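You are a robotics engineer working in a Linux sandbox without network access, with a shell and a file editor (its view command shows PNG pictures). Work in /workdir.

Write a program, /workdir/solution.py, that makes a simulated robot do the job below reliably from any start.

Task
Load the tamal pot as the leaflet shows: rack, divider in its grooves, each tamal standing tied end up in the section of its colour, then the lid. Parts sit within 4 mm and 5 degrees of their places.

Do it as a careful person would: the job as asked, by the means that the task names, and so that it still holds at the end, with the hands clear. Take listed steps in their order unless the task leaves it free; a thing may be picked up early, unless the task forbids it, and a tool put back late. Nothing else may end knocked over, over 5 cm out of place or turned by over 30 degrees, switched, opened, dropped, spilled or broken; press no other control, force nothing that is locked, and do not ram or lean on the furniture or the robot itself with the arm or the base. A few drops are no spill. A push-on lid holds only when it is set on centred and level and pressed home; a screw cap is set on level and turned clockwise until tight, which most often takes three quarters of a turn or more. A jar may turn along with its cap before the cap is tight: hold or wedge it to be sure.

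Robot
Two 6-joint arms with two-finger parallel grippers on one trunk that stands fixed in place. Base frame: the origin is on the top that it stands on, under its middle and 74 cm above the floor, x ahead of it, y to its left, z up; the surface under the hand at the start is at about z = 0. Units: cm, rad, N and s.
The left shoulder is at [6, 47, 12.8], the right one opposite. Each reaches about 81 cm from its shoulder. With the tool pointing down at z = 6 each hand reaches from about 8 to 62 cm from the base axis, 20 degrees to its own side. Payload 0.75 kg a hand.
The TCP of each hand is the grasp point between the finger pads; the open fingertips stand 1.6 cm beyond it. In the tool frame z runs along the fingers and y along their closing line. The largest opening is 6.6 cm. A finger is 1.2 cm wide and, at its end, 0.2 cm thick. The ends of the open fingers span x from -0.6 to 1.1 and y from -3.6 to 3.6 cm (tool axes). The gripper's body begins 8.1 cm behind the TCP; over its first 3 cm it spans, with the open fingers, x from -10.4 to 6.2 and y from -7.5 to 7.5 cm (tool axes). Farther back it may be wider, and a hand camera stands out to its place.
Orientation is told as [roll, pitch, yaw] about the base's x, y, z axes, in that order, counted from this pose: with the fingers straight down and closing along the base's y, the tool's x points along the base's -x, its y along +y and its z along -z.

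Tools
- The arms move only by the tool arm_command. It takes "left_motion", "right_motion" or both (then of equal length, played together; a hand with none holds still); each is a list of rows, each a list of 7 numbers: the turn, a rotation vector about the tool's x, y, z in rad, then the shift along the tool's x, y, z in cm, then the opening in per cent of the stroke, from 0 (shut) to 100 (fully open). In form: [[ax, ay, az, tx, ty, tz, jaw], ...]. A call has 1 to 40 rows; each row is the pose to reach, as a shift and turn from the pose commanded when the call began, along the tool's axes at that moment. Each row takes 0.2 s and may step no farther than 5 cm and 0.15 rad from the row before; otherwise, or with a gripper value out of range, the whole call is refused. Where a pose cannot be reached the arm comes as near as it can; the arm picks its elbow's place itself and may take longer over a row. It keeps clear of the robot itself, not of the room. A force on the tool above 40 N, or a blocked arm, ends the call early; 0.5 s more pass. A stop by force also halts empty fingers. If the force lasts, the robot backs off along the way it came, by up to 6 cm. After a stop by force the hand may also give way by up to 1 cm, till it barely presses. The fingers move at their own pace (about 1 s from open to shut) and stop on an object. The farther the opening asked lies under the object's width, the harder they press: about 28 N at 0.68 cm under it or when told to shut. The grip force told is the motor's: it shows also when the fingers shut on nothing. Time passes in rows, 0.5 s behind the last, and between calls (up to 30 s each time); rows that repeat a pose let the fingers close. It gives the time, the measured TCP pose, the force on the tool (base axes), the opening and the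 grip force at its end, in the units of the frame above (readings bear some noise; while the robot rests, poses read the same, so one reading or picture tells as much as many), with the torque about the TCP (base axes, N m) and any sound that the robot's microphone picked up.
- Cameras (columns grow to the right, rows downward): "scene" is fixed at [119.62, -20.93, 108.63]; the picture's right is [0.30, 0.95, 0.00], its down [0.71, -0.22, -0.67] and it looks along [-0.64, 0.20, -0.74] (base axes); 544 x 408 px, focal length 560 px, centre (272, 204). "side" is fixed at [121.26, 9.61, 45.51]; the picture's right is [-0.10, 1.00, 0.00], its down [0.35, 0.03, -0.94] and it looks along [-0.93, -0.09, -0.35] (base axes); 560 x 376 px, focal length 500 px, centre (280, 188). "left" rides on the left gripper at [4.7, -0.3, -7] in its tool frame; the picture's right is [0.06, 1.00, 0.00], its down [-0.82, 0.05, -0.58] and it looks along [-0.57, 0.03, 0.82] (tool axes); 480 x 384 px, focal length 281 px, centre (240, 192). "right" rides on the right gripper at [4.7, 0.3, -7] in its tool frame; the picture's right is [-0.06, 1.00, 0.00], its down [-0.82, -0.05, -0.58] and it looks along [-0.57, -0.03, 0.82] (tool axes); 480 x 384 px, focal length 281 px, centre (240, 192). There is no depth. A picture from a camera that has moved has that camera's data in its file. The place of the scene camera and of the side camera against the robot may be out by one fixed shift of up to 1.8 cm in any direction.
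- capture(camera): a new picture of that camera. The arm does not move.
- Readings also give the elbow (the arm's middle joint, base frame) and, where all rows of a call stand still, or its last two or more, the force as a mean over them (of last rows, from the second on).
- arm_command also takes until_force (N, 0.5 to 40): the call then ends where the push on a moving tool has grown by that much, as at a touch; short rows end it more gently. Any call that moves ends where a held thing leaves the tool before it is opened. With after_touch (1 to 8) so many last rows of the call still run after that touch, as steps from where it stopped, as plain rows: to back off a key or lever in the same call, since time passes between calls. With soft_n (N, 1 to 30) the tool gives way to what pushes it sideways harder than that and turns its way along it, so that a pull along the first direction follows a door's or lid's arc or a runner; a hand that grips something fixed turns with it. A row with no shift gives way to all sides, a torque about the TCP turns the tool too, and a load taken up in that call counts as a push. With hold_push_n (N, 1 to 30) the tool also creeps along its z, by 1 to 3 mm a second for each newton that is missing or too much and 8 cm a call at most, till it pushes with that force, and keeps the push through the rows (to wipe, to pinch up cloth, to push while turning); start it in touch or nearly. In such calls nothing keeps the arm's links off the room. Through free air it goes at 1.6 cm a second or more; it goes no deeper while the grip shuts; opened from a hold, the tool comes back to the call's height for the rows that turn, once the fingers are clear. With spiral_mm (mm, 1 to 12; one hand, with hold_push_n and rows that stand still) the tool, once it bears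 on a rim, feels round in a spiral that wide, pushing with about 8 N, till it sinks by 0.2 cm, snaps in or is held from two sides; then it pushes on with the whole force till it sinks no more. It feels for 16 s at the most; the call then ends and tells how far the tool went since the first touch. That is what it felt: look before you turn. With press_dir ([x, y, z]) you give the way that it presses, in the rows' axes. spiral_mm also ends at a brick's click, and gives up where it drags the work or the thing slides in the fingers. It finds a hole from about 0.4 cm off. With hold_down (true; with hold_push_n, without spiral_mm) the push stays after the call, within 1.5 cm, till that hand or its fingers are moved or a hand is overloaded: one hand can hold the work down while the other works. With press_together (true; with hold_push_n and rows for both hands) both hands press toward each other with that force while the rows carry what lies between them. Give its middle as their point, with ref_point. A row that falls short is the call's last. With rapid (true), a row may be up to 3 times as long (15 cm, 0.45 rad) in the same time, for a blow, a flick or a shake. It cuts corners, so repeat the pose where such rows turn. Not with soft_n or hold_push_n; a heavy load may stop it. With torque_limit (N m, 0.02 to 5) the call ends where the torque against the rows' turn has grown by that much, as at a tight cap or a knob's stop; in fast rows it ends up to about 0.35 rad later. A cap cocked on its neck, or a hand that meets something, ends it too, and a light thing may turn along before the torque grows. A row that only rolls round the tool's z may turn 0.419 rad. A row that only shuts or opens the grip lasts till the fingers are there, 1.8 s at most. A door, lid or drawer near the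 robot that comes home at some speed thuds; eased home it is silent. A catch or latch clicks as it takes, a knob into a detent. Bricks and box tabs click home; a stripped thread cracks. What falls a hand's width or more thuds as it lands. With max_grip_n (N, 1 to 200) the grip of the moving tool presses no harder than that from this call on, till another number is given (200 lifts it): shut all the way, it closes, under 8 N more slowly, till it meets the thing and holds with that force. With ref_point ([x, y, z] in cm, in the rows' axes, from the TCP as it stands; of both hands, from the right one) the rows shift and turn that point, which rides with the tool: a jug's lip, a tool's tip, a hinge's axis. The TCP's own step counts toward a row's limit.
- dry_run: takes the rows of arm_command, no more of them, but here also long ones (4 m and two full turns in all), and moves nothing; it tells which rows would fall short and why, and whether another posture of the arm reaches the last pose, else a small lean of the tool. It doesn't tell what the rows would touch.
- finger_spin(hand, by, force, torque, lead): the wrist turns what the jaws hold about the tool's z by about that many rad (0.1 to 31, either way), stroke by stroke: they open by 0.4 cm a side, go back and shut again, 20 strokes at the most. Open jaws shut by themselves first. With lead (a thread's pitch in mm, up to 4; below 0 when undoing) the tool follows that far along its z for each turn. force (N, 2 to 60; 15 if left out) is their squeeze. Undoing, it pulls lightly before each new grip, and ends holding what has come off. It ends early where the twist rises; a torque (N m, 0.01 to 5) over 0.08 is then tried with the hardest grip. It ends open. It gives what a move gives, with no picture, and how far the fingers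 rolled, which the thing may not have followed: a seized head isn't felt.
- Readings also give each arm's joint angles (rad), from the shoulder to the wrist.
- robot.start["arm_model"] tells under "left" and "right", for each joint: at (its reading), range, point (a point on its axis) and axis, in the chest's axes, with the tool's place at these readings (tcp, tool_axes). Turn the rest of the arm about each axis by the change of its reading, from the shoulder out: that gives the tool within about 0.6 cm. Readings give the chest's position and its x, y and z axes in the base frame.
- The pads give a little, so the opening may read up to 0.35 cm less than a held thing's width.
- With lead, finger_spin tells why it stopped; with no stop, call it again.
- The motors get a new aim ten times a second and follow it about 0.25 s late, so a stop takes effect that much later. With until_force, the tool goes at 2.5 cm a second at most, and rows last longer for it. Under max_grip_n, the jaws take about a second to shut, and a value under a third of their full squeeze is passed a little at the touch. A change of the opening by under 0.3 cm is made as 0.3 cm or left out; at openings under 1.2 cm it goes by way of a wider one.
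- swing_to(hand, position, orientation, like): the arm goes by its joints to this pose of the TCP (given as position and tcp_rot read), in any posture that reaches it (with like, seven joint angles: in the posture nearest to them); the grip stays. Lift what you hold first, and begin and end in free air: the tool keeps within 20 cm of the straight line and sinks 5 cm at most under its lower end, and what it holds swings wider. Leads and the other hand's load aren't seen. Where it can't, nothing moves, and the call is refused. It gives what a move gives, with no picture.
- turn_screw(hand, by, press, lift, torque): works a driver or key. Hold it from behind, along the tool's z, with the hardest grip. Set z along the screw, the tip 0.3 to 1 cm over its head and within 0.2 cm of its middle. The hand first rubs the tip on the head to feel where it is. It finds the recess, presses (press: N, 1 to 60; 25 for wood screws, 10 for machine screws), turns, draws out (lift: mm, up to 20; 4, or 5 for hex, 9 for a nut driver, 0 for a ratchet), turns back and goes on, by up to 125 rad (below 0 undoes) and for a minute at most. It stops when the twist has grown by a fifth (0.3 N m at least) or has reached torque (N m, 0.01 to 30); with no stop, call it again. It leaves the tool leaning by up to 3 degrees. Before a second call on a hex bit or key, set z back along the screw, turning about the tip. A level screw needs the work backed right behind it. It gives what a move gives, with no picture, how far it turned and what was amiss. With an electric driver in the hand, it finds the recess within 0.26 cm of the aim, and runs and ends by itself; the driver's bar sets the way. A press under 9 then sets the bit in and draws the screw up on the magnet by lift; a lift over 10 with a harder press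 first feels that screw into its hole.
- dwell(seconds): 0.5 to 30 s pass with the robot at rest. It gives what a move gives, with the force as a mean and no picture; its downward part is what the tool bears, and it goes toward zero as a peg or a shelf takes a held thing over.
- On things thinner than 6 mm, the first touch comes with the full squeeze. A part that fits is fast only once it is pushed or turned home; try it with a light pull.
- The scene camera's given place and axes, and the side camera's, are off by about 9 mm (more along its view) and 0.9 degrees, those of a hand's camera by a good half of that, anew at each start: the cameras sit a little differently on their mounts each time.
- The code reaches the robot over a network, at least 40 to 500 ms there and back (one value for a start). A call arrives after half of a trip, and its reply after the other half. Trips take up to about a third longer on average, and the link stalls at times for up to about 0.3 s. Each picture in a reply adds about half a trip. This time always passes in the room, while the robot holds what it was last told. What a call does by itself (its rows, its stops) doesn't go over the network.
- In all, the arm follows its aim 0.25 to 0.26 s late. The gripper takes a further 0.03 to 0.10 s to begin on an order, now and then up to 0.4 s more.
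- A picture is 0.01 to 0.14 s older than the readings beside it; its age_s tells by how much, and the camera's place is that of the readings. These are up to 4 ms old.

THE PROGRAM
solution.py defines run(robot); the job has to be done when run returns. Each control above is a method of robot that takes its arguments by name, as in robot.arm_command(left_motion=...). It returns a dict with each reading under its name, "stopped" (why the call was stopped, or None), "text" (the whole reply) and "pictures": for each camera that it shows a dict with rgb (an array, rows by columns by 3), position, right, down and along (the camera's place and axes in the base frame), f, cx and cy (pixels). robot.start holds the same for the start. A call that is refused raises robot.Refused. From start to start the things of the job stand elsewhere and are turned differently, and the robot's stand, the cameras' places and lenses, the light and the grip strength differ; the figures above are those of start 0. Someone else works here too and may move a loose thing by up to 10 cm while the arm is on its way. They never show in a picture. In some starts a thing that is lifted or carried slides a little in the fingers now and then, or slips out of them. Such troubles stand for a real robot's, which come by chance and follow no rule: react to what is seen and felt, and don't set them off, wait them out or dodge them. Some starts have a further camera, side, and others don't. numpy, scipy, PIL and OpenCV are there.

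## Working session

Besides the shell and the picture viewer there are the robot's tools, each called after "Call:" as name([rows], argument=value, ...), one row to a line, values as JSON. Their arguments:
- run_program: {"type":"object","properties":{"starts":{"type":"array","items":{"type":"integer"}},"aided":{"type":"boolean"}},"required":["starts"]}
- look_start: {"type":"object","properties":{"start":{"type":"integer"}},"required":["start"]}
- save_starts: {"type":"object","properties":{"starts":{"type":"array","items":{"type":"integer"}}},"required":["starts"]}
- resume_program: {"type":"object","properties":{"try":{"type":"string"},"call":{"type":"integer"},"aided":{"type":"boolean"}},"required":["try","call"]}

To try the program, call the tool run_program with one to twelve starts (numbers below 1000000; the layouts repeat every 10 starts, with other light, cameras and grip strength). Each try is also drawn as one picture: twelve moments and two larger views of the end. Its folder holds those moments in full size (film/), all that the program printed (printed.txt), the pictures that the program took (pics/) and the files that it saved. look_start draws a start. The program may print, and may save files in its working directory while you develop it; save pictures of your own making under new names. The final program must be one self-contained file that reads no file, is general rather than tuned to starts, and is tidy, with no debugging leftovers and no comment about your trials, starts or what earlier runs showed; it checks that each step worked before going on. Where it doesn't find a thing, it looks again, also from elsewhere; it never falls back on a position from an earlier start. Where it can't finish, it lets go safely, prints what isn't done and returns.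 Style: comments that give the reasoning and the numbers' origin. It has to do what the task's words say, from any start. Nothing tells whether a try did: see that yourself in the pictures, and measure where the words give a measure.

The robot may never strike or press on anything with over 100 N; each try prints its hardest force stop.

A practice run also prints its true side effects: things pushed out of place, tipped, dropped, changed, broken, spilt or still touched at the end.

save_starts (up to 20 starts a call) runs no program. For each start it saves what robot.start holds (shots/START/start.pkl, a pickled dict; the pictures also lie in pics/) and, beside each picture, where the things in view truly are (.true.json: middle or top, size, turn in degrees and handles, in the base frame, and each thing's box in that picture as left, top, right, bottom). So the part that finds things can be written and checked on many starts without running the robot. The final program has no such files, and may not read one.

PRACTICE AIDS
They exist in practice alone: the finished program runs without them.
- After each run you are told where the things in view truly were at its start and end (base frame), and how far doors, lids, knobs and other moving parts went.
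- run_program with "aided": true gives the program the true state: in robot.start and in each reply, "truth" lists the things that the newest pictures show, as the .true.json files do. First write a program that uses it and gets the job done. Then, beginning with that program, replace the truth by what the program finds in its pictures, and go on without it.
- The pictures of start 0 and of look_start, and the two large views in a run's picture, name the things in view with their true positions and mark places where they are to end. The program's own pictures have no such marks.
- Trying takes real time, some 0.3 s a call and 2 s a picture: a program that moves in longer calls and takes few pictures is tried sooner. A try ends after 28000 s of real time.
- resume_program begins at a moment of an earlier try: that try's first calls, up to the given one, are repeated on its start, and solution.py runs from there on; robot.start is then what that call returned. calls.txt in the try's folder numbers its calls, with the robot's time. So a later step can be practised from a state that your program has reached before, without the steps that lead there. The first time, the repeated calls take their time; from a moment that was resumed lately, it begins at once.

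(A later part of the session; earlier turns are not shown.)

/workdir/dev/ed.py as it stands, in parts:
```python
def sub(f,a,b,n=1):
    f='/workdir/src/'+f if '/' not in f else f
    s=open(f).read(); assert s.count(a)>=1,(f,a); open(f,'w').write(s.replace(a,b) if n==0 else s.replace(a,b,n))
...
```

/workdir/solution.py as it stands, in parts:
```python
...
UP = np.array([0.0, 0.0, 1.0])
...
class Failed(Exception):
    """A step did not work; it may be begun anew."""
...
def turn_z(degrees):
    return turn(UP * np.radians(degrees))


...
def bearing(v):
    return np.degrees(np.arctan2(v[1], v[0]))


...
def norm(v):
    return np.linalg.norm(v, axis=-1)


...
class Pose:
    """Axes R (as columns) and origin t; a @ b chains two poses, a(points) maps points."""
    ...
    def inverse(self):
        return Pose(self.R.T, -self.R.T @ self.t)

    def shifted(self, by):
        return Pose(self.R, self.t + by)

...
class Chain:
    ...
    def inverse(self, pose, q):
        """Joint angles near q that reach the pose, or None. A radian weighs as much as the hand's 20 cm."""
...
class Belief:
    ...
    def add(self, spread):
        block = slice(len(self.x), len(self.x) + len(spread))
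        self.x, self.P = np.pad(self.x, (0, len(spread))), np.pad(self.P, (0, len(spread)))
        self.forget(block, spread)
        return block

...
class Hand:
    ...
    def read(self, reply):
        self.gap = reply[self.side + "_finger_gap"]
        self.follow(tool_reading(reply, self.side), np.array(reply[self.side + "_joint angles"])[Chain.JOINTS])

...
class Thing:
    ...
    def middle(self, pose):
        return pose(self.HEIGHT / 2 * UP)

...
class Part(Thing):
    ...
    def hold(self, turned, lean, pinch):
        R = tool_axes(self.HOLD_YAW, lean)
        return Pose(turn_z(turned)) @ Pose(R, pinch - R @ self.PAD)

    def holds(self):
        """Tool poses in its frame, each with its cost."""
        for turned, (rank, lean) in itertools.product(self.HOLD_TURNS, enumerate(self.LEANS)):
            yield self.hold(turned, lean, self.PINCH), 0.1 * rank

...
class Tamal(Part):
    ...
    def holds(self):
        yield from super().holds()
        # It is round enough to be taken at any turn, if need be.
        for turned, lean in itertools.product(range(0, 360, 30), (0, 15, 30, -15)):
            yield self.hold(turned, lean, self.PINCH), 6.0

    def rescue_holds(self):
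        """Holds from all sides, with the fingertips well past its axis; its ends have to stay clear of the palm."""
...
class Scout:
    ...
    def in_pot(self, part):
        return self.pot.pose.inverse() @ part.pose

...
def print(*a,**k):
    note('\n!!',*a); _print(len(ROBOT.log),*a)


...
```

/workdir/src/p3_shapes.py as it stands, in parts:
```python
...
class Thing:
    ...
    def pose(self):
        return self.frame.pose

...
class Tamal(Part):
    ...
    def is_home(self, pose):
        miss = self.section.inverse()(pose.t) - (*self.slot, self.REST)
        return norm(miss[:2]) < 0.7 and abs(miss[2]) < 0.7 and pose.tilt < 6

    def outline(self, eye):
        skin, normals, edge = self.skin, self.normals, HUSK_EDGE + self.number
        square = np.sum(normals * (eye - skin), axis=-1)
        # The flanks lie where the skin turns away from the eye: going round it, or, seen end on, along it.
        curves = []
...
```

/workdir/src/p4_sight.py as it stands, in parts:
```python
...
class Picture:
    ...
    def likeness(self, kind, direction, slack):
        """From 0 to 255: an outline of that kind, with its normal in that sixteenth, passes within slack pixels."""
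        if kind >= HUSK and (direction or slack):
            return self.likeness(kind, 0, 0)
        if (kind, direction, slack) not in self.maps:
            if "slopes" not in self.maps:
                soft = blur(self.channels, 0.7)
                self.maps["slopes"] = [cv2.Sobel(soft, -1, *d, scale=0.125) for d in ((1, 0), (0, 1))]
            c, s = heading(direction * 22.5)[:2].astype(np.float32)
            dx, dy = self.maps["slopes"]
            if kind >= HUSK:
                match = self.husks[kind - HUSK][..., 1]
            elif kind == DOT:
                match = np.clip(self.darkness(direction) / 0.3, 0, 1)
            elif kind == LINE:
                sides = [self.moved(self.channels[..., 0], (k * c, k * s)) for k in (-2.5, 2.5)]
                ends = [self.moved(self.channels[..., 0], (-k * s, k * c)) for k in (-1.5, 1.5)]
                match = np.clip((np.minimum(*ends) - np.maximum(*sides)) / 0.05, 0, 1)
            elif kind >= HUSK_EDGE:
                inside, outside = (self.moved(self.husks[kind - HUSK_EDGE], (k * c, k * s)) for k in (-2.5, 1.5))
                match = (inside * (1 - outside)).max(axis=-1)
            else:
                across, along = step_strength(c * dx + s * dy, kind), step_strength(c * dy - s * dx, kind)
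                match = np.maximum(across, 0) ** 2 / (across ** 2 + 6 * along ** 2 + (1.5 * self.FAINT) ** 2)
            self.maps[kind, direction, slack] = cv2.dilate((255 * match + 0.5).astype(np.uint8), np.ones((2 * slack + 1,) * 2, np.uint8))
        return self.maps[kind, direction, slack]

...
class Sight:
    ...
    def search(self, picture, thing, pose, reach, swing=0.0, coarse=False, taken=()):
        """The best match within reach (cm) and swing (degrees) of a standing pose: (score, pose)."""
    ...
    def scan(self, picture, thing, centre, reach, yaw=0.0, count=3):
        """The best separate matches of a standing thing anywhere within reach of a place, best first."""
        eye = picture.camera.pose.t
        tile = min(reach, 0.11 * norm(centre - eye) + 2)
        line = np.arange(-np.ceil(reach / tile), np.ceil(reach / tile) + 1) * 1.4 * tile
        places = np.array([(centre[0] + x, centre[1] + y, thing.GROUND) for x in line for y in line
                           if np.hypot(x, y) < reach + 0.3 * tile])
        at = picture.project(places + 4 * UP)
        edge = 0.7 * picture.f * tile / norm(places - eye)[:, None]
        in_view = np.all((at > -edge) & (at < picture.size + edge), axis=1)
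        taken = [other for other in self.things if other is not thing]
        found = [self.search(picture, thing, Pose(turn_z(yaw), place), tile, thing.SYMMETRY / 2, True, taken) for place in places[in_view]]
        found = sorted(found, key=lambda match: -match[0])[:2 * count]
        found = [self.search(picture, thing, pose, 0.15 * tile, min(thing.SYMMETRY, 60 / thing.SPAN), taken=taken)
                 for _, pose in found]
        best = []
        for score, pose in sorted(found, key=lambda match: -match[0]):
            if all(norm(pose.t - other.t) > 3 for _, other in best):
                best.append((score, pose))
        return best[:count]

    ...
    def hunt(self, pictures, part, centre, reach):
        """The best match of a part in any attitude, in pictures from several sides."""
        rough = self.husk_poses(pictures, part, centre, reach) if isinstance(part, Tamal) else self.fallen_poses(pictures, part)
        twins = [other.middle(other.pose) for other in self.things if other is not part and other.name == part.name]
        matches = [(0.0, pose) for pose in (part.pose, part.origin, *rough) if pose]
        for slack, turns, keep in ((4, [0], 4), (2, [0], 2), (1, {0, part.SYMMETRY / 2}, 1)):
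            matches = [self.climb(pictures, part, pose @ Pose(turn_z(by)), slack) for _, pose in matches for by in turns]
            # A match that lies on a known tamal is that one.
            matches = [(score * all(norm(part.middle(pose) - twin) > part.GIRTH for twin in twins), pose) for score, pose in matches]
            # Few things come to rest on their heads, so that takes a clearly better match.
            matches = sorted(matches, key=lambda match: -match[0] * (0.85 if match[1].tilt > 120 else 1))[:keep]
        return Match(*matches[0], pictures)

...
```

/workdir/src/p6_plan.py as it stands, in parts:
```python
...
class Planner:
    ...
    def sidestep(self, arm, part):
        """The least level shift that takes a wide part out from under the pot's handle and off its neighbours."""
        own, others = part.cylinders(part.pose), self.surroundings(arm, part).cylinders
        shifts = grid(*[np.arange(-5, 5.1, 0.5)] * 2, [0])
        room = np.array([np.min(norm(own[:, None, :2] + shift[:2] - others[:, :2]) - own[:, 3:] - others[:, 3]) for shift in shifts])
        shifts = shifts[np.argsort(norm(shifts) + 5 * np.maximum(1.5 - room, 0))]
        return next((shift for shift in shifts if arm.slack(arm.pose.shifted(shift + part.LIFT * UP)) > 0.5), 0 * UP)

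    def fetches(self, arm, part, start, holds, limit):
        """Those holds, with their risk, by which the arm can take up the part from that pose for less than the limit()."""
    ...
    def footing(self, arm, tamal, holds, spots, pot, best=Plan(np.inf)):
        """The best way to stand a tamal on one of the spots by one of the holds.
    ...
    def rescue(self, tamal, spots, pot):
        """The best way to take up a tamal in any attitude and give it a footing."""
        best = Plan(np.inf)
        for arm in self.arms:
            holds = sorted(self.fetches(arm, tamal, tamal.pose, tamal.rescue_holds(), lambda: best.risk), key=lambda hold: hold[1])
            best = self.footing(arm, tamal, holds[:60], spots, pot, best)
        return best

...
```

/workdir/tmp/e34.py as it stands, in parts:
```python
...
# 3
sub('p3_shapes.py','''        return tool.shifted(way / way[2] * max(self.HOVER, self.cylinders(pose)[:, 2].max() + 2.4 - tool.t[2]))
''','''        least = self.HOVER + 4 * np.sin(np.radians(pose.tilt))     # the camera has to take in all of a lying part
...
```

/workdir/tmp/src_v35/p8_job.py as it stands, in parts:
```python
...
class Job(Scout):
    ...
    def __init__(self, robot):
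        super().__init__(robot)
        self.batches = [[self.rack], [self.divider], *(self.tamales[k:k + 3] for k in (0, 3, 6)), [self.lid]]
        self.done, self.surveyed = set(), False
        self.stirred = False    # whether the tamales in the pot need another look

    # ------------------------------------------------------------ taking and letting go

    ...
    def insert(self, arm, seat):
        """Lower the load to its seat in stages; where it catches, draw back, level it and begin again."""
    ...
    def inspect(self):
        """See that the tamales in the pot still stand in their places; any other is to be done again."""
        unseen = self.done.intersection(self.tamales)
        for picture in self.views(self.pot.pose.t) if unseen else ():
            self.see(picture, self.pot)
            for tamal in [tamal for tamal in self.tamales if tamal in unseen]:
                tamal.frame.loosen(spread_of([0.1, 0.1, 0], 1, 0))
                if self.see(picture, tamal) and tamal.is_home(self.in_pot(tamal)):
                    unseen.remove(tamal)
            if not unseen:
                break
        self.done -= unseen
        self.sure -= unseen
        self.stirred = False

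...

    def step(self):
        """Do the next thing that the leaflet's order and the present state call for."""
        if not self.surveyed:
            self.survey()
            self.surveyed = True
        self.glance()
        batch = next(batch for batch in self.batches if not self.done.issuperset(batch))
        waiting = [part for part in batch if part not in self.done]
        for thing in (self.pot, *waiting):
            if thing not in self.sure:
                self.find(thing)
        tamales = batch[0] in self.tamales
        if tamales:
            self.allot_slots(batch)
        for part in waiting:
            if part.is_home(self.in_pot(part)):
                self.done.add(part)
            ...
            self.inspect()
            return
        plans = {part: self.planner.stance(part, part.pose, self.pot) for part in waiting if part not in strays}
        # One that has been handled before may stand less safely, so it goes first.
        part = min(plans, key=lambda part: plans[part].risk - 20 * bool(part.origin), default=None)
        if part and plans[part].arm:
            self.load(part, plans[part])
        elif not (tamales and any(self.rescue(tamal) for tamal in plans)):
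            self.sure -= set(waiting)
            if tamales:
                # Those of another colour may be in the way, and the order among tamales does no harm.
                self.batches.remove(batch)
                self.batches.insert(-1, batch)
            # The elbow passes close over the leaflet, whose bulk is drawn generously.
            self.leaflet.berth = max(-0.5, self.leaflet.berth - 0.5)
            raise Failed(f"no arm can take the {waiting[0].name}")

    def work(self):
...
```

```bash
cd /workdir && cat src/p7_scout.py
```

```text
# ---------------------------------------------------------------- looking

class Scout:
    """Keeps the belief true to the room, and moves the empty hands to look where it has to."""
    WORK_AREA = (np.array([35.0, 0.0, 0.0]), 45.0)      # middle and radius of all that either arm reaches
    VIEWS = ((0, 0), (0, 50), (-25, 0), (0, -50))       # lean and heading; at a lean of -25 the camera looks straight down

    def __init__(self, robot):
        self.robot, self.belief, self.things = robot, Belief(), []
        self.arms = [Arm(robot, self.belief, side) for side in ("left", "right")]
        self.sight, self.planner = Sight(self.belief, self.things, self.arms), Planner(self.things, self.arms)
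        self.cameras = {name: Camera(self.belief, camera_reading(data), spread_of(1.5, 0.8, 0.8))
                        for name, data in robot.start["pictures"].items() if name in ("scene", "side")}
        self.pot, self.leaflet = Pot("pot"), Leaflet("leaflet")
        self.rack, self.divider, self.lid = Rack("rack"), Divider("divider"), Lid("lid")
        self.large = (self.pot, self.rack, self.divider, self.lid, self.leaflet)
        self.tamales = [Tamal(colour) for colour in COLOURS for _ in range(3)]
        self.tuned = set()      # arms whose camera's seat and joints' errors are known
        self.sure = set()       # things that a hand's camera has found, and that have been left alone since

    def other(self, arm):
        return self.arms[arm is self.arms[0]]

    def nearest_arm(self, place):
        return min(self.arms, key=lambda arm: norm(place - arm.chain.shoulder))

    def in_pot(self, part):
        return self.pot.pose.inverse() @ part.pose

    def over_pot(self, place):
        return self.pot in self.things and norm((place - self.pot.pose.t)[:2]) < Pot.BEAD + 0.5

    def put(self, thing, pose, spread, parent=None):
        """Believe that a thing has this pose in the room; from now on it moves with the parent."""
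        local = parent.pose.inverse() @ pose if parent else pose
        if thing.frame is None:
            thing.frame = Frame(self.belief, local, spread, parent)
        thing.frame.seat(local, spread, parent)
        if thing not in self.things:
            self.things.append(thing)

    def lose(self, thing):
        """No longer count on a thing's pose, which is kept only as a place to begin the search."""
        self.put(thing, thing.pose, spread_of(1, 1, 1))
        self.things.remove(thing)
        self.sure.discard(thing)

    # ------------------------------------------------------------ in one picture

    def doubt(self, picture, thing):
        """How far (cm) and by what turn (degrees) a thing may lie from where the picture should show it."""
        pose, twists = thing.frame.locate()
        twists = twists - picture.camera.locate()[1]
        shifts = twists[3:] + np.cross(twists[:3].T, pose(6 * UP)).T
        P = self.belief.P
        return np.sqrt(np.linalg.eigvalsh(shifts @ P @ shifts.T)[-1]), np.degrees(np.sqrt(twists[2] @ P @ twists[2]))

    def accept(self, picture, thing, pose):
        """Fit a thing near a pose. Gives the share of its outline that matches, or 0 if the belief rejects it."""
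        before = self.belief.x.copy(), self.belief.P.copy()
        share, surprise = self.sight.fit(picture, thing, pose)
        note(thing.name, 'sh%.2f su%.1f' % (share, surprise), '' if share > thing.SHARE and surprise < 7 else 'REJ')  #D
        if share > thing.SHARE and surprise < 7:
            if thing is self.pot:
                self.sight.sample_wood(picture, thing)
            return share
        self.belief.x, self.belief.P = before
        return 0

    def see(self, picture, thing):
        """Refine a thing's pose, as accept does. Gives 0 if the picture doesn't show it where it is believed to be."""
        shift, swing = self.doubt(picture, thing)
        # A hand that isn't calibrated yet sees things askew and at another height.
        rough = shift > 1.2
        matches = [self.sight.search(picture, thing, thing.pose.shifted(rise * UP), 0.2 + 3 * shift, min(8, 3 * swing, thing.SYMMETRY))
                   for rise in ((-3, -1.5, 0, 1.5, 3) if rough else (0,))]
        if rough:
            matches = [self.sight.climb([picture], thing, pose, 2) for _, pose in matches]
        score, pose = max(matches, key=lambda match: match[0])
        note('|see d%.2f sc%.2f' % (shift, score), '' if score > thing.SCORE else thing.name + ' NO')  #D
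        return score > thing.SCORE and self.accept(picture, thing, pose)

    def discover(self, picture, thing, centre, reach, least=0.0):
        """Look for a standing thing anywhere within reach of a place; the match has to score that much at least."""
        yaw = thing.pose.yaw if thing.frame else 0.0
        for score, pose in self.sight.scan(picture, thing, centre, reach, yaw):
            note('|disc', thing.name, 'sc%.2f' % score, pose.t[:2])  #D
            # From afar, chance matches reach 0.5 and true ones 0.6 or more.
            if score < max(least, thing.SCORE + 0.1 if picture.fingers else 0.55):
                break
            before = thing.frame and (thing.pose, thing.frame.parent, thing in self.things)
            self.put(thing, pose, spread_of([4, 4, 0.03], 0.1, 10 if thing.SYMMETRY else 0.1))
            if self.accept(picture, thing, pose):
                return True
            if before:
                self.put(thing, before[0], spread_of([0.5, 0.5, 0.1], 0.5, 2), before[1])
            if not (before and before[2]):
                self.things.remove(thing)
        return False

    def match_load(self, arm, pictures, pose, coarse=1):
        """The best match of the load if it has slid from that pose, and swung about the closing line: (score, pose)."""
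        part, tool, step = arm.load, arm.pose, 0.1 * coarse
        closing, steps = tool.R[:, 1], np.arange(-14, 15)
        shifts = grid(np.arange(-1.2, 1.21, step), np.arange(-2.4, 0.81, step)) @ [np.cross(closing, UP), UP]
        poses = [pose.swung(closing * angle, tool(part.PAD)) for angle in np.radians(steps * coarse ** 2)]
        return self.sight.best(pictures, part, poses, shifts, coarse, 0.06 * (norm(shifts) + 0.15 * np.abs(steps)[:, None]))

    def see_load(self, arm, pictures):
        """Find how the load lies in the fingers."""
        part, tool = arm.load, arm.pose
        score, pose = self.match_load(arm, pictures, part.pose)
        if part.origin.tilt > 20:
            # Taken up lying, it may have swung right round to hang by its weight.
            match = self.match_load(arm, pictures, self.match_load(arm, pictures, part.pose, 3)[1])
            note('|swing sc%.2f tilt %.0f' % (match[0], match[1].tilt))  #D
            if match[0] > max(score + 0.1, part.SCORE):
                score, pose = match
                self.put(part, pose, spread_of(0.2, 2, 2), arm.hand)
        change = tool.inverse() @ pose @ part.frame.local.inverse()
        moved = norm(change(part.PAD) - part.PAD) + 0.15 * change.tilt
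        note('|load sc%.2f ang%.0f' % (score, change.tilt), change(part.PAD) - part.PAD)  #D
        if score < part.SCORE:
            return False
        slide, swing = 0.06 + moved / 2, np.radians(0.6 + 3 * moved)
        part.frame.loosen([slide, 0.02, slide, 0.003, swing, 0.003])
        guess, seen = tool.inverse() @ pose, False
        for picture in pictures:
            seen = self.accept(picture, part, part.pose if seen else arm.pose @ guess) or seen
        return seen

    def calibrate(self, arm, pictures):
        """Find the camera's seat from where it shows the fingers, as accept does."""
        # They stay in place while the background changes, so they stand out in the brightest of several pictures.
        brightest = np.max([picture.data["rgb"] for picture in pictures], axis=0)
        picture = Picture(dict(pictures[0].data, rgb=brightest), arm.hand.camera, arm.fingers)
        across, along = np.arange(-1.4, 1.41, 0.1), np.arange(-3, 3.01, 0.15)       # four spreads each way
        shifts = grid(across, across, along) @ picture.camera.pose.R.T
        scores = self.sight.scores(picture, arm.fingers, arm.pose, shifts, 2)
        return self.accept(picture, arm.fingers, arm.pose.shifted(shifts[scores.argmax()]))

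    # ------------------------------------------------------------ from several places

    def travel(self, arm, goal):
        arm.drive(self.planner.way(arm, goal, 12.0 if arm.load else 20.0))

    def make_way(self, arm, place):
        if norm((arm.pose.t - place)[:2]) < 20:
            self.travel(arm, self.planner.parking(arm, place))

    def fixed_picture(self, name):
        return Picture(self.robot.capture(camera=name)["pictures"][name], self.cameras[name])

    def view(self, arm, target, distance=26.0, lean=0, aside=0, keep_off=None):
        """Bring a hand's camera to bear on a point, and take a picture."""
        arm.opening = arm.STROKE
        self.travel(arm, self.planner.viewpoint(arm, target, distance, lean, aside, keep_off))
        return arm.look()

    def views(self, place):
        """Pictures of a place from several sides, as far as they can be had."""
        arm = self.nearest_arm(place)
        target = self.pot.pose(9 * UP) if self.over_pot(place) else place * [1, 1, 0] + (BOARD + 4) * UP
        with contextlib.suppress(Failed):
            self.make_way(self.other(arm), place)
        for lean, aside in self.VIEWS:
            with contextlib.suppress(Failed):
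                yield self.view(arm, target, 26, lean, aside)

    def leads(self, thing, matches):
        """Places to look for a thing: where it has been, where its like has shown, then all over."""
        if thing.frame:
            yield thing.middle(thing.pose)
        if thing.origin:
            yield from (thing.origin.t, self.pot.pose.t)
        if matches:
            yield thing.middle(matches[0].pose)
        for name in self.cameras:
            for _, pose in self.sight.scan(self.fixed_picture(name), thing, *self.WORK_AREA)[:2]:
                yield pose.t
        yield from grid((8, 30, 52), (-22, 0, 22), [BOARD])

    def adopt(self, part, match):
        """Believe in the match of a part that may have fallen."""
        _, pose, pictures = match
        if isinstance(part, Tamal) and pose.tilt < 8:
            # It can't rest at so small a tilt. Of its turn, only a quarter turn shows.
            upright = [Pose(turn_z((part.origin or part.pose).yaw + by), pose(6 * UP) - 6 * UP) for by in (0, 90)]
            pose = max(upright, key=lambda pose: self.sight.climb(pictures, part, pose, 1)[0])
        self.put(part, pose, spread_of(0.25, 2, 5), self.pot.frame if self.over_pot(part.middle(pose)) else None)
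        self.sure.add(part)

    def find(self, thing):
        """Make sure of a thing's pose with a hand's camera."""
        may_have_fallen = isinstance(thing, Part) and thing.frame
        # One picture doesn't tell whether a tamal stands in the tray, on it or beside the board.
        needs_hunt = may_have_fallen and isinstance(thing, Tamal)
        if needs_hunt:
            self.lose(thing)
        matches = []
        for count, place in enumerate(self.leads(thing, matches)):
            stills = []
            for picture in self.views(place):
                share = thing in self.things and self.see(picture, thing)
                # A fair match may lie at a wrong turn: the rack's outer holes repeat every 20 degrees.
                if not needs_hunt and (share > 0.8 or self.discover(picture, thing, place, 15) or share):
                    self.sure.add(thing)
                    return
                # Things that are known nearby tell just where the camera was.
                for near in sorted(self.sure, key=lambda near: norm(near.pose.t - place))[:3]:
                    self.see(picture, near)
                stills.append(picture.still())
            if may_have_fallen and len(stills) > 1:
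                match = self.sight.hunt(stills, thing, place, 16)
                note('|hunt', thing.name, 'sc%.2f' % match.score, match.pose.t, 'axis', match.pose.R[:, 2])  #D
                if match.score > thing.SCORE + 0.05:
                    matches.append(match)
                    matches.sort(key=lambda match: -match.score)
            # Chance matches reach 0.45, so a lesser one has to remain the best after the likely places.
            if matches and matches[0].score > (0.5 if count < 3 else 0.4):
                break
        if not matches:
            raise Missing(f"the {thing.name} is nowhere to be seen")
        self.adopt(thing, matches[0])

    def glance(self):
        """Keep track from afar of the large things outside the pot, since someone may move them."""
        picture = self.fixed_picture("scene")
        for thing in self.large:
            if thing not in self.things and not thing.origin:
                self.discover(picture, thing, *self.WORK_AREA)
            elif thing in self.things and not thing.frame.parent:
                score = self.sight.search(picture, thing, thing.pose, 1.0)[0]
                note('|glance', thing.name, '%.2f' % score)  #D
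                if score < 0.5 and self.discover(picture, thing, thing.pose.t, 12, score + 0.15):
                    self.sure.discard(thing)

    # ------------------------------------------------------------ getting to know the place

    def begin(self):
        """Find the large things roughly, from afar."""
        pictures = [Picture(self.robot.start["pictures"][name], camera) for name, camera in self.cameras.items()]
        for thing in self.large:
            any(self.discover(picture, thing, *self.WORK_AREA) for picture in pictures)
        for arm in self.arms:
            arm.fix_aim()

    def tune(self, arm):
        """Calibrate an arm on its fingers, and on the pot from three sides.

        A false match in one picture shows as a poor one in the others.
        """
        for least, turned in ((0.72, 0), (0.65, 20), (0.55, -20)):
            shots = [(self.view(arm, self.pot.pose.t + 9 * UP, distance, lean, aside + turned), arm.hand.q)
                     for distance, lean, aside in ((24, 0, 0), (30, 20, 35), (32, 30, -10))]
            before = self.belief.x.copy(), self.belief.P.copy()
            # A match on the edge of one of the fingers' facets falls short of 0.8.
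            shares = [self.calibrate(arm, [picture for picture, _ in shots]) - 0.08]
            for picture, q in shots:
                arm.hand.take_posture(q)
                shares.append(self.see(picture, self.pot))
            if min(shares) > least:
                self.tuned.add(arm)
                return
            note('|RETUNE')  #D
            self.belief.x, self.belief.P = before
        self.lose(self.pot)
        raise Failed(f"the {arm.side} hand's camera doesn't show the pot and its fingers as it should")

    def survey(self):
        """Calibrate each arm, and count the tamales."""
        if self.pot not in self.things:
            self.find(self.pot)
        for arm in sorted(set(self.arms) - self.tuned, key=lambda arm: norm(self.pot.pose.t - arm.pose.t)):
            self.tune(arm)
        self.sure.add(self.pot)
        self.square_tamales(self.count_tamales())

    def count_tamales(self):
        """Find each tamal and see it again from another side, which a false match doesn't bear. Gives the last picture."""
        proven = set()
        for count, aside in enumerate((-25, 25, 0, -50, 50) * 2):
            missing = [tamal for tamal in self.tamales if tamal not in self.things]
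            if missing == self.tamales or missing and count > 2:
                self.find(max(missing, key=lambda tamal: tamal.colour == "red"))    # red is the surest from afar
            known = [tamal for tamal in self.tamales if tamal in self.things]
            centre = np.mean([tamal.pose.t for tamal in known], axis=0)
            picture = self.view(self.nearest_arm(centre), centre + 5 * UP, aside=aside)
            proven.update(tamal for tamal in known if self.see(picture, tamal))
            if proven.issuperset(self.tamales):
                return picture
            for tamal in set(known) - proven:
                self.lose(tamal)
            for tamal in self.tamales:
                if tamal not in proven:
                    self.discover(picture, tamal, centre, 15)
        raise Failed("not all tamales can be made out")

    def square_tamales(self, picture):
        """Take the tamales' turn from the tray's rows; their nearly round outlines only tell the wider side."""
        steps = np.array([a.pose.t - b.pose.t for a, b in itertools.combinations(self.tamales, 2)])
        steps = steps[norm(steps) < 1.25 * np.sort(norm(steps))[5]]
        row = np.degrees(np.angle(np.sum((steps[:, 0] + 1j * steps[:, 1]) ** 4))) / 4
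        yaw = max((row, row + 90), key=lambda yaw: sum(
            self.sight.search(picture, tamal, Pose(turn_z(yaw), tamal.pose.t), 0.2)[0] for tamal in self.tamales))
        note('|yaw', yaw)  #D
        for tamal in self.tamales:
            tamal.frame.reorient(turn_z(yaw), spread_of(0, 0.3, 1.5))
            tamal.frame.loosen(spread_of([0.25, 0.25, 0], 0, 0))
            # The tray is part of the board; its pockets lie 6.5 cm apart.
            self.planner.fixtures.append((*tamal.pose.t[:2], BOARD + Tamal.POCKET, 4.7))
        self.sure.update(self.tamales)
```

```bash
cd /workdir && cp -r src tmp/src_v36 && cat > tmp/e1.py <<'EOF'
import sys; sys.path.insert(0,'dev')
from ed import sub
sub('p8_job.py', '''        self.stirred = False    # whether the tamales in the pot need another look
''', '''        self.stirred = False    # whether the tamales in the pot need another look
        self.stuck, self.askew = set(), set()   # stray tamales that no arm could take, and those that are left so
''')
sub('p8_job.py', '''        unseen = self.done.intersection(self.tamales)
''', '''        unseen = self.done.intersection(self.tamales) - self.askew
''')
sub('p8_job.py', '''            self.sure -= set(waiting)
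            if tamales:
                # Those of another colour may be in the way, and the order among tamales does no harm.
                self.batches.remove(batch)
                self.batches.insert(-1, batch)
            # The elbow passes close over the leaflet, whose bulk is drawn generously.
            self.leaflet.berth = max(-0.5, self.leaflet.berth - 0.5)
            raise Failed(f"no arm can take the {waiting[0].name}")
''', '''            self.sure -= set(waiting)
            if tamales:
                self.put_off(batch, strays)
            # The elbow passes close over the leaflet, whose bulk is drawn generously.
            self.leaflet.berth = max(-0.5, self.leaflet.berth - 0.5)
            raise Failed(f"no arm can take the {waiting[0].name}")
''')
sub('p8_job.py', '''    def step(self):
''', '''    def put_off(self, batch, strays):
        """Leave a row for later: those of another colour may be in the way, and the order among tamales does no harm."""
        self.batches.remove(batch)
        self.batches.insert(-1, batch)
        # One that can't be had a second time, but stands in its own section, is no reason to leave the pot open.
        for tamal in self.stuck.intersection(strays):
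            if tamal.in_section(self.in_pot(tamal)):
                self.askew.add(tamal)
                self.done.add(tamal)
                self.stirred = True
        self.stuck.update(strays)

    def step(self):
''')
sub('p8_job.py', '''for part in batch if part not in self.done]
        print(''', '''for part in batch if part not in self.done - self.askew]
        print(''')
sub('p3_shapes.py', '''        return norm(miss[:2]) < 0.7 and abs(miss[2]) < 0.7 and pose.tilt < 6
''', '''        return norm(miss[:2]) < 0.7 and abs(miss[2]) < 0.7 and pose.tilt < 6

    def in_section(self, pose):
        """Whether it stands on the rack between its own two vanes, if off its slot or leaning."""
        return abs(bearing(self.section.inverse()(pose.t))) < 60 and abs(pose.t[2] - self.REST) < 0.7 and pose.tilt < 20
''')
EOF
python3 tmp/e1.py && ./mk.sh && python3 -c "import ast;ast.parse(open('solution.py').read())" && awk 'length>130 && !/#D$/ {print FILENAME": "FNR": "length}' src/*.py
```

```text
src/p4_sight.py: 132: 137
src/p4_sight.py: 282: 139
src/p4_sight.py: 355: 133
src/p6_plan.py: 68: 133
src/p6_plan.py: 140: 131
src/p7_scout.py: 77: 135
```

```bash
cd /workdir && cat > tmp/e2.py <<'EOF'
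import sys; sys.path.insert(0,'dev')
from ed import sub
sub('p4_sight.py', '''            self.maps[kind, direction, slack] = cv2.dilate((255 * match + 0.5).astype(np.uint8), np.ones((2 * slack + 1,) * 2, np.uint8))
''', '''            square = np.ones((2 * slack + 1,) * 2, np.uint8)
            self.maps[kind, direction, slack] = cv2.dilate((255 * match + 0.5).astype(np.uint8), square)
''')
sub('p4_sight.py', '''        found = [self.search(picture, thing, Pose(turn_z(yaw), place), tile, thing.SYMMETRY / 2, True, taken) for place in places[in_view]]
''', '''        found = [self.search(picture, thing, Pose(turn_z(yaw), place), tile, thing.SYMMETRY / 2, True, taken)
                 for place in places[in_view]]
''')
sub('p4_sight.py', '''            matches = [(score * all(norm(part.middle(pose) - twin) > part.GIRTH for twin in twins), pose) for score, pose in matches]
''', '''            matches = [(score * all(norm(part.middle(pose) - twin) > part.GIRTH for twin in twins), pose)
                       for score, pose in matches]
''')
sub('p6_plan.py', '''        room = np.array([np.min(norm(own[:, None, :2] + shift[:2] - others[:, :2]) - own[:, 3:] - others[:, 3]) for shift in shifts])
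''', '''        room = np.array([np.min(norm(own[:, None, :2] + shift[:2] - others[:, :2]) - own[:, 3:] - others[:, 3])
                         for shift in shifts])
''')
sub('p6_plan.py', '''            holds = sorted(self.fetches(arm, tamal, tamal.pose, tamal.rescue_holds(), lambda: best.risk), key=lambda hold: hold[1])
            best = self.footing(arm, tamal, holds[:60], spots, pot, best)
''', '''            holds = self.fetches(arm, tamal, tamal.pose, tamal.rescue_holds(), lambda: best.risk)
            best = self.footing(arm, tamal, sorted(holds, key=lambda hold: hold[1])[:60], spots, pot, best)
''')
sub('p7_scout.py', '''        matches = [self.sight.search(picture, thing, thing.pose.shifted(rise * UP), 0.2 + 3 * shift, min(8, 3 * swing, thing.SYMMETRY))
                   for rise in ((-3, -1.5, 0, 1.5, 3) if rough else (0,))]
''', '''        reach, swing = 0.2 + 3 * shift, min(8, 3 * swing, thing.SYMMETRY)
        matches = [self.sight.search(picture, thing, thing.pose.shifted(rise * UP), reach, swing)
                   for rise in ((-3, -1.5, 0, 1.5, 3) if rough else (0,))]
''')
EOF
python3 tmp/e2.py && ./mk.sh && python3 -c "import ast;ast.parse(open('solution.py').read())" && awk 'length>130 && !/#D$/ {print FILENAME": "FNR": "length}' src/*.py; cat dev/wrap.py dev/note.py; rm -rf runs/034_*
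```

```text
# ---- development wrapper: logs every call so that it can be replayed offline
import pickle as _pk, time as _tm, traceback as _tb
class _Logged:
    def __init__(s,robot): s._r=robot; s.start=robot.start; s.Refused=robot.Refused; s.log=[]
    def __getattr__(s,name):
        f=getattr(s._r,name)
        def call(**kw):
            try: r=f(**kw)
            except s.Refused as e:
                s.log.append((name,kw,'REFUSED '+str(e))); print('REFUSED',name,str(e)[:120]); raise
            s.log.append((name,kw,r))
            if r.get('stopped'): print('STOP',r['stopped'].split(';')[0])
            return r
        return call
_run=run
def run(robot):
    global ROBOT
    ROBOT=L=_Logged(robot); t=_tm.process_time()
    try: _run(L)
    except Exception: print(_tb.format_exc())
    finally:
        print('calls',len(L.log),'cpu %.0f'%(_tm.process_time()-t))
        open('notes.txt','w').write(''.join(_notes)+'\n')
        _pk.dump(dict(start=dict(robot.start),log=[(n,k,r if isinstance(r,str) else dict(r)) for n,k,r in L.log]),open('log.pkl','wb'))

np.set_printoptions(precision=2,suppress=True,linewidth=200)
_seen=[-1]; _notes=[]; _print=print
def note(*a):
    n=len(ROBOT.log)
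    if n!=_seen[0]: _notes.append('\n%d'%n); _seen[0]=n
    _notes.append(' '+' '.join(map(str,a)))
    if globals().get('ECHO'): _print(''.join(_notes),end=''); _notes.clear()
def print(*a,**k):
    note('\n!!',*a); _print(len(ROBOT.log),*a)
```

Call:
run_program(starts=[116,2,3,102,137,133], aided=true)

```text
start 116: the program ran to its end; ended at 819 s after 404 calls; force stops 0; side effects: none; picture: runs/038_start116/film.png
truly, at the start (base frame, cm): steaming rack middle [42.8, -18.0, 7.5], turned 135.0 degrees; pot divider middle [50.2, 3.2, 5.8], turned -165.0 degrees; green tamal middle [13.4, 19.1, 6.4], turned 135.0 degrees; green tamal middle [22.6, 19.8, 6.4], turned 135.0 degrees; green tamal middle [4.2, 18.4, 6.4], turned 135.0 degrees; red tamal middle [14.1, 28.3, 6.4], turned 135.0 degrees; red tamal middle [12.7, 9.9, 6.4], turned 135.0 degrees; red tamal middle [17.7, 14.8, 6.4], turned 135.0 degrees; pink tamal middle [18.4, 24.0, 6.4], turned 135.0 degrees; pink tamal middle [9.2, 23.3, 6.4], turned 135.0 degrees; pink tamal middle [8.5, 14.1, 6.4], turned 135.0 degrees; domed lid middle [62.8, -16.8, 5.0], turned 135.0 degrees; tamal pot middle [27.9, -1.1, 7.0], turned 135.0 degrees; tamal work board middle [36.4, -0.4, 1.5], turned 135.0 degrees; leaflet middle [15.1, -27.8, 13.3], turned 146.0 degrees
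truly, at the end (base frame, cm): steaming rack middle [27.9, -1.2, 7.9], turned 135.0 degrees; pot divider middle [25.8, -0.6, 8.8], turned -105.0 degrees; green tamal middle [22.4, -2.2, 9.4], turned 45.0 degrees; green tamal middle [27.0, -6.6, 9.4], turned -135.0 degrees; green tamal middle [25.2, -3.9, 9.4], turned 45.0 degrees; red tamal middle [31.7, -2.0, 9.4], turned 178.0 degrees; red tamal middle [33.2, 1.0, 9.4], turned 164.0 degrees; red tamal middle [31.5, -5.5, 9.4], turned 164.0 degrees; pink tamal middle [26.8, 2.5, 9.4], turned -76.0 degrees; pink tamal middle [30.0, 4.4, 9.4], turned -76.0 degrees; pink tamal middle [23.5, 2.5, 9.4], turned 104.0 degrees; domed lid middle [27.9, -1.0, 15.6], turned 136.0 degrees; leaflet middle [15.1, -27.8, 13.3], turned 146.0 degrees; tamal pot middle [27.9, -1.1, 7.0], turned 135.0 degrees; tamal work board middle [36.4, -0.4, 1.5], turned 135.0 degrees
228 STOP stopped in row 15 (left hand): the held thing left the tool
229 Beginning anew: the left arm was stopped in row 15 (left hand): the held thing left the tool.
404 The pot is loaded and closed.
404 calls 404 cpu 128

start 2: the program ran to its end; ended at 713 s after 367 calls; force stops 0; side effects: none; picture: runs/038_start2/film.png
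truly, at the start (base frame, cm): steaming rack middle [42.8, -18.0, 7.5], turned 135.0 degrees; pot divider middle [50.2, 3.2, 5.8], turned -165.0 degrees; green tamal middle [13.4, 19.1, 6.4], turned 135.0 degrees; green tamal middle [22.6, 19.8, 6.4], turned 135.0 degrees; green tamal middle [4.2, 18.4, 6.4], turned 135.0 degrees; red tamal middle [14.1, 28.3, 6.4], turned 135.0 degrees; red tamal middle [12.7, 9.9, 6.4], turned 135.0 degrees; red tamal middle [17.7, 14.8, 6.4], turned 135.0 degrees; pink tamal middle [18.4, 24.0, 6.4], turned 135.0 degrees; pink tamal middle [9.2, 23.3, 6.4], turned 135.0 degrees; pink tamal middle [8.5, 14.1, 6.4], turned 135.0 degrees; domed lid middle [62.8, -16.8, 5.0], turned 135.0 degrees; tamal pot middle [28.0, -1.1, 7.0], turned 135.0 degrees; tamal work board middle [36.4, -0.4, 1.5], turned 135.0 degrees; leaflet middle [22.0, -28.2, 14.4], turned 119.0 degrees
truly, at the end (base frame, cm): steaming rack middle [28.1, -1.1, 7.9], turned 135.0 degrees; pot divider middle [26.1, -0.5, 8.8], turned -105.0 degrees; green tamal middle [22.4, -1.9, 9.4], turned 46.0 degrees; green tamal middle [27.3, -6.9, 9.4], turned -134.0 degrees; green tamal middle [25.1, -3.9, 9.4], turned 46.0 degrees; red tamal middle [31.9, -2.2, 9.4], turned 171.0 degrees; red tamal middle [33.7, 0.9, 9.4], turned 165.0 degrees; red tamal middle [31.7, -5.8, 9.4], turned 169.0 degrees; pink tamal middle [30.2, 4.4, 9.4], turned -74.0 degrees; pink tamal middle [27.2, 2.6, 9.4], turned -75.0 degrees; pink tamal middle [23.5, 2.3, 9.4], turned 106.0 degrees; domed lid middle [28.1, -1.0, 15.6], turned 136.0 degrees; leaflet middle [20.7, -28.3, 14.2], turned 119.0 degrees; tamal pot middle [28.0, -1.1, 7.0], turned 135.0 degrees; tamal work board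 middle [36.4, -0.4, 1.5], turned 135.0 degrees
367 The pot is loaded and closed.
367 calls 367 cpu 120

start 3: the program ran to its end; ended at 743 s after 362 calls; force stops 0; side effects: none; picture: runs/038_start3/film.png
truly, at the start (base frame, cm): steaming rack middle [42.8, -18.0, 7.5], turned 135.0 degrees; pot divider middle [50.2, 3.2, 5.8], turned -165.0 degrees; green tamal middle [13.4, 19.1, 6.4], turned 135.0 degrees; green tamal middle [22.6, 19.8, 6.4], turned 135.0 degrees; green tamal middle [4.2, 18.4, 6.4], turned 135.0 degrees; red tamal middle [14.1, 28.3, 6.4], turned 135.0 degrees; red tamal middle [12.7, 9.9, 6.4], turned 135.0 degrees; red tamal middle [17.7, 14.8, 6.4], turned 135.0 degrees; pink tamal middle [18.4, 24.0, 6.4], turned 135.0 degrees; pink tamal middle [9.2, 23.3, 6.4], turned 135.0 degrees; pink tamal middle [8.5, 14.1, 6.4], turned 135.0 degrees; domed lid middle [62.8, -16.8, 5.0], turned 135.0 degrees; tamal pot middle [27.9, -1.1, 7.0], turned 135.0 degrees; tamal work board middle [36.4, -0.4, 1.5], turned 135.0 degrees; leaflet middle [20.9, -26.9, 13.9], turned 121.0 degrees
truly, at the end (base frame, cm): steaming rack middle [27.9, -1.2, 7.9], turned 134.0 degrees; pot divider middle [25.8, -0.7, 8.8], turned -105.0 degrees; green tamal middle [22.5, -2.2, 9.4], turned 41.0 degrees; green tamal middle [27.2, -6.9, 9.4], turned -141.0 degrees; green tamal middle [25.3, -4.0, 9.4], turned -137.0 degrees; red tamal middle [31.6, -2.3, 9.4], turned 162.0 degrees; red tamal middle [33.4, 0.8, 9.4], turned 163.0 degrees; red tamal middle [31.5, -5.8, 9.4], turned 163.0 degrees; pink tamal middle [30.1, 4.1, 9.4], turned -77.0 degrees; pink tamal middle [26.9, 2.6, 9.4], turned -77.0 degrees; pink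 tamal middle [23.4, 2.3, 9.4], turned 104.0 degrees; domed lid middle [27.8, -1.2, 15.6], turned 136.0 degrees; leaflet middle [20.4, -27.0, 13.9], turned 121.0 degrees; tamal pot middle [27.9, -1.2, 7.0], turned 135.0 degrees; tamal work board middle [36.4, -0.4, 1.5], turned 135.0 degrees
362 The pot is loaded and closed.
362 calls 362 cpu 115

start 102: the program ran to its end; ended at 708 s after 352 calls; force stops 0; side effects: none; picture: runs/038_start102/film.png
truly, at the start (base frame, cm): steaming rack middle [42.8, -18.0, 7.5], turned 135.0 degrees; pot divider middle [50.2, 3.2, 5.8], turned -165.0 degrees; green tamal middle [13.4, 19.1, 6.4], turned 135.0 degrees; green tamal middle [22.6, 19.8, 6.4], turned 135.0 degrees; green tamal middle [4.2, 18.4, 6.4], turned 135.0 degrees; red tamal middle [14.1, 28.3, 6.4], turned 135.0 degrees; red tamal middle [12.7, 9.9, 6.4], turned 135.0 degrees; red tamal middle [17.7, 14.8, 6.4], turned 135.0 degrees; pink tamal middle [18.4, 24.0, 6.4], turned 135.0 degrees; pink tamal middle [9.2, 23.3, 6.4], turned 135.0 degrees; pink tamal middle [8.5, 14.1, 6.4], turned 135.0 degrees; domed lid middle [62.8, -16.8, 5.0], turned 135.0 degrees; tamal pot middle [28.0, -1.1, 7.0], turned 135.0 degrees; tamal work board middle [36.4, -0.4, 1.5], turned 135.0 degrees; leaflet middle [21.9, -28.5, 14.2], turned 124.0 degrees
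truly, at the end (base frame, cm): steaming rack middle [28.0, -1.0, 7.9], turned 135.0 degrees; pot divider middle [26.0, -0.5, 8.8], turned -105.0 degrees; green tamal middle [22.4, -1.9, 9.4], turned 45.0 degrees; green tamal middle [27.3, -6.9, 9.4], turned -136.0 degrees; green tamal middle [25.4, -4.0, 9.4], turned 45.0 degrees; red tamal middle [31.9, -2.2, 9.4], turned 164.0 degrees; red tamal middle [33.5, 1.1, 9.4], turned 165.0 degrees; red tamal middle [31.7, -5.7, 9.4], turned 165.0 degrees; pink tamal middle [29.9, 4.1, 9.4], turned -76.0 degrees; pink tamal middle [27.1, 2.8, 9.4], turned -74.0 degrees; pink tamal middle [23.6, 2.3, 9.4], turned 105.0 degrees; domed lid middle [28.0, -1.1, 15.6], turned 136.0 degrees; leaflet middle [21.9, -28.5, 14.2], turned 124.0 degrees; tamal pot middle [28.0, -1.1, 7.0], turned 135.0 degrees; tamal work board middle [36.4, -0.4, 1.5], turned 135.0 degrees
352 The pot is loaded and closed.
352 calls 352 cpu 119

start 137: the program ran to its end; ended at 1186 s after 534 calls; force stops 0; side effects: none; picture: runs/038_start137/film.png
truly, at the start (base frame, cm): steaming rack middle [42.8, -18.0, 7.5], turned 135.0 degrees; pot divider middle [50.2, 3.2, 5.8], turned -165.0 degrees; green tamal middle [13.4, 19.1, 6.4], turned 135.0 degrees; green tamal middle [22.6, 19.8, 6.4], turned 135.0 degrees; green tamal middle [4.2, 18.4, 6.4], turned 135.0 degrees; red tamal middle [14.1, 28.3, 6.4], turned 135.0 degrees; red tamal middle [12.7, 9.9, 6.4], turned 135.0 degrees; red tamal middle [17.7, 14.8, 6.4], turned 135.0 degrees; pink tamal middle [18.4, 24.0, 6.4], turned 135.0 degrees; pink tamal middle [9.2, 23.3, 6.4], turned 135.0 degrees; pink tamal middle [8.5, 14.1, 6.4], turned 135.0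 degrees; domed lid middle [62.8, -16.8, 5.0], turned 135.0 degrees; leaflet middle [17.0, -26.7, 13.3], turned 130.0 degrees; tamal work board middle [36.4, -0.4, 1.5], turned 135.0 degrees; tamal pot middle [27.9, -1.1, 7.0], turned 135.0 degrees
truly, at the end (base frame, cm): steaming rack middle [27.8, -1.1, 7.9], turned 135.0 degrees; pot divider middle [25.8, -0.6, 8.8], turned -105.0 degrees; green tamal middle [22.0, -2.0, 9.4], turned -136.0 degrees; green tamal middle [26.9, -6.7, 9.4], turned -135.0 degrees; green tamal middle [25.1, -4.0, 9.4], turned 45.0 degrees; red tamal middle [31.9, -2.1, 9.4], turned 165.0 degrees; red tamal middle [33.3, 1.1, 9.4], turned 160.0 degrees; red tamal middle [31.5, -5.7, 9.4], turned 165.0 degrees; pink tamal middle [30.0, 4.0, 9.4], turned -76.0 degrees; pink tamal middle [26.8, 2.5, 9.4], turned -76.0 degrees; pink tamal middle [23.5, 2.3, 9.4], turned 105.0 degrees; domed lid middle [27.9, -1.2, 15.6], turned 135.0 degrees; leaflet middle [17.0, -26.7, 13.3], turned 130.0 degrees; tamal pot middle [27.9, -1.1, 7.0], turned 135.0 degrees; tamal work board middle [36.4, -0.4, 1.5], turned 135.0 degrees
242 STOP stopped in row 8 (left hand): the held thing left the tool
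243 Beginning anew: the left arm was stopped in row 8 (left hand): the held thing left the tool.
361 STOP stopped in row 6 (right hand): the held thing left the tool
362 Beginning anew: the right arm was stopped in row 6 (right hand): the held thing left the tool.
380 Beginning anew: the pot is no longer where it was.
414 Beginning anew: the pot is no longer where it was.
447 Beginning anew: the pot is no longer where it was.
481 Beginning anew: the pot is no longer where it was.
534 The pot is loaded and closed.
534 calls 534 cpu 166

start 133: the program ran to its end; ended at 714 s after 363 calls; force stops 0; side effects: none; picture: runs/038_start133/film.png
truly, at the start (base frame, cm): steaming rack middle [42.8, -18.0, 7.5], turned 135.0 degrees; pot divider middle [50.2, 3.2, 5.8], turned -165.0 degrees; green tamal middle [13.4, 19.1, 6.4], turned 135.0 degrees; green tamal middle [22.6, 19.8, 6.4], turned 135.0 degrees; green tamal middle [4.2, 18.4, 6.4], turned 135.0 degrees; red tamal middle [14.1, 28.3, 6.4], turned 135.0 degrees; red tamal middle [12.7, 9.9, 6.4], turned 135.0 degrees; red tamal middle [17.7, 14.8, 6.4], turned 135.0 degrees; pink tamal middle [18.4, 24.0, 6.4], turned 135.0 degrees; pink tamal middle [9.2, 23.3, 6.4], turned 135.0 degrees; pink tamal middle [8.5, 14.1, 6.4], turned 135.0 degrees; domed lid middle [62.8, -16.8, 5.0], turned 135.0 degrees; tamal pot middle [27.9, -1.1, 7.0], turned 135.0 degrees; tamal work board middle [36.4, -0.4, 1.5], turned 135.0 degrees; leaflet middle [20.9, -26.9, 13.9], turned 121.0 degrees
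truly, at the end (base frame, cm): steaming rack middle [27.9, -1.1, 7.9], turned 135.0 degrees; pot divider middle [25.8, -0.7, 8.8], turned -105.0 degrees; green tamal middle [22.2, -2.1, 9.4], turned -138.0 degrees; green tamal middle [27.2, -6.9, 9.4], turned -136.0 degrees; green tamal middle [25.1, -3.9, 9.4], turned 44.0 degrees; red tamal middle [31.5, -2.3, 9.4], turned 163.0 degrees; red tamal middle [33.2, 1.1, 9.4], turned 164.0 degrees; red tamal middle [31.3, -5.9, 9.4], turned 164.0 degrees; pink tamal middle [30.0, 4.3, 9.4], turned -79.0 degrees; pink tamal middle [26.9, 2.8, 9.4], turned -78.0 degrees; pink tamal middle [23.1, 2.3, 9.4], turned 104.0 degrees; domed lid middle [27.9, -1.2, 15.6], turned 136.0 degrees; leaflet middle [20.9, -27.0, 13.9], turned 121.0 degrees; tamal pot middle [27.9, -1.1, 7.0], turned 135.0 degrees; tamal work board middle [36.4, -0.4, 1.5], turned 135.0 degrees
363 The pot is loaded and closed.
363 calls 363 cpu 115
```

```bash
cd /workdir && cat dev/pr.sh; W=200 dev/pr.sh 038_start137 340 450
```

```text
#!/bin/sh
# pr.sh RUN from to : compact log
f=$(ls -d /workdir/runs/$1* | head -1)
awk -v a=${2:-0} -v b=${3:-99999} '{ if ($1 ~ /^[0-9]+$/) n=$1; if (n>=a && n<=b) print }' $f/notes.txt | sed -E 's/\|see d[0-9.]* sc[0-9.]* +(pot|rack) sh0.[6-9][0-9]* su[0-4][0-9.]* +//g; s/\|glance [a-z]+ 0.[5-9][0-9]* //g; s/(divider|rack|lid|[a-z]+ tamal) sh/sh/g; s/Beginning anew: //; s/  +/ /g' | grep -vE '^[0-9]+ *$' | cut -c1-${W:-260}
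340 |land [-0.02 0.1 0.24]
344 |see d0.23 sc0.51 sh0.83 su0.6 |see d0.23 sc0.42 sh0.75 su1.4 |home [ 0.63 -5.65 3.12] tilt [-0.51 0.26] yaw -119.3
345 |glance leaflet 0.75
347 |see d0.32 sc0.71 sh0.90 su0.8 
350 |see d0.18 sc0.53 sh0.90 su0.7 |see d0.18 sc0.47 sh0.80 su1.3 |see d0.18 sc0.45 sh0.69 su2.1 |see d0.18 sc0.52 sh0.71 su1.0 |see d0.18 sc0.54 sh0.82 su0.8 |see d0.18 sc0.48 sh0.74 su0.5 |see d0.18
== lid risk 1.9 right yaw 45 lean 50 seat 135 [ 62.49 -16.57 1.2 ]
355 |see d0.31 sc0.49 sh0.66 su1.6 
357 |see d0.13 sc0.51 sh0.61 su0.9 
358 |gap 3.1
360 |gap 3.1 |load sc0.48 ang1 [-0.07 -0. 0.07] sh0.69 su0.8 
!! STOP stopped in row 6 (right hand): the held thing left the tool
TROUBLE 
!! the right arm was stopped in row 6 (right hand): the held thing left the tool.
364 |glance leaflet 0.76
366 |disc lid sc0.72 [ 62.26 -16.85] sh0.92 su0.5 
== lid risk 1.5 right yaw 45 lean 50 seat 136 [ 62.21 -16.87 1.2 ]
370 |see d0.26 sc0.47 sh0.59 su1.1 
372 |see d0.13 sc0.52 sh0.53 su1.6 
375 |gap 3.1
377 |gap 3.1 |load sc0.49 ang1 [-0.13 -0. 0.15] sh0.60 su1.4 
380 |see d0.06 sc0.43 pot sh0.37 su2.1 REJ |see d0.33 sc0.00 pot NO 
TROUBLE 
!! the pot is no longer where it was.
381 |load sc0.51 ang1 [-0.07 0. 0.07] sh0.63 su0.3 
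384 |load sc0.49 ang1 [-0.13 0. 0.15] sh0.63 su0.2 
385 |see d0.30 sc0.49 sh0.88 su2.8 
388 |load sc0.48 ang1 [-0.13 -0. 0.15] sh0.54 su0.3 
389 |see d0.20 sc0.46 sh0.84 su1.0 
391 |load sc0.50 ang0 [ 0. -0. 0.] sh0.77 su1.3 |down [0.13 0.12 0.18] 0.2337786329045309
395 |glance leaflet 0.75
400 |see d0.34 sc0.72 sh0.90 su0.6 
== lid risk 1.6 right yaw 45 lean 50 seat 136 [ 62.21 -16.7 1.21]
404 |see d0.25 sc0.49 sh0.69 su1.1 
407 |see d0.13 sc0.49 sh0.51 su1.4 
409 |gap 3.1
411 |gap 3.1 |load sc0.49 ang1 [-0.13 -0. 0.15] sh0.64 su1.5 
414 |see d0.07 sc0.44 pot sh0.42 su2.4 REJ |see d0.33 sc0.00 pot NO 
TROUBLE 
!! the pot is no longer where it was.
415 |load sc0.52 ang1 [-0.13 0. 0.15] sh0.70 su0.3 
417 |load sc0.49 ang0 [-0.06 -0. 0.22] sh0.58 su0.4 
418 |see d0.30 sc0.48 sh0.88 su2.1 
421 |load sc0.49 ang1 [-0.13 0. 0.15] sh0.59 su0.5 
422 |see d0.20 sc0.47 sh0.87 su0.7 
424 |load sc0.49 ang0 [-0. 0. 0.] sh0.72 su0.8 |down [ 0.14 -0.02 0.1 ] 0.2874301238338531
428 |glance leaflet 0.75
433 |see d0.34 sc0.71 sh0.89 su0.6 
== lid risk 1.7 right yaw 45 lean 50 seat 135 [ 62.29 -16.63 1.22]
437 |see d0.25 sc0.48 sh0.65 su0.9 
440 |see d0.13 sc0.48 sh0.49 su1.0 
441 |gap 3.1
443 |gap 3.1 |load sc0.49 ang1 [-0.26 -0. 0.3 ] sh0.53 su0.7 
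447 |see d0.07 sc0.42 pot sh0.43 su2.6 REJ |see d0.32 sc0.00 pot NO 
TROUBLE 
!! the pot is no longer where it was.
448 |load sc0.51 ang0 [-0.12 -0. 0.29] sh0.68 su0.7 
```

View /workdir/runs/038_start137/film.png

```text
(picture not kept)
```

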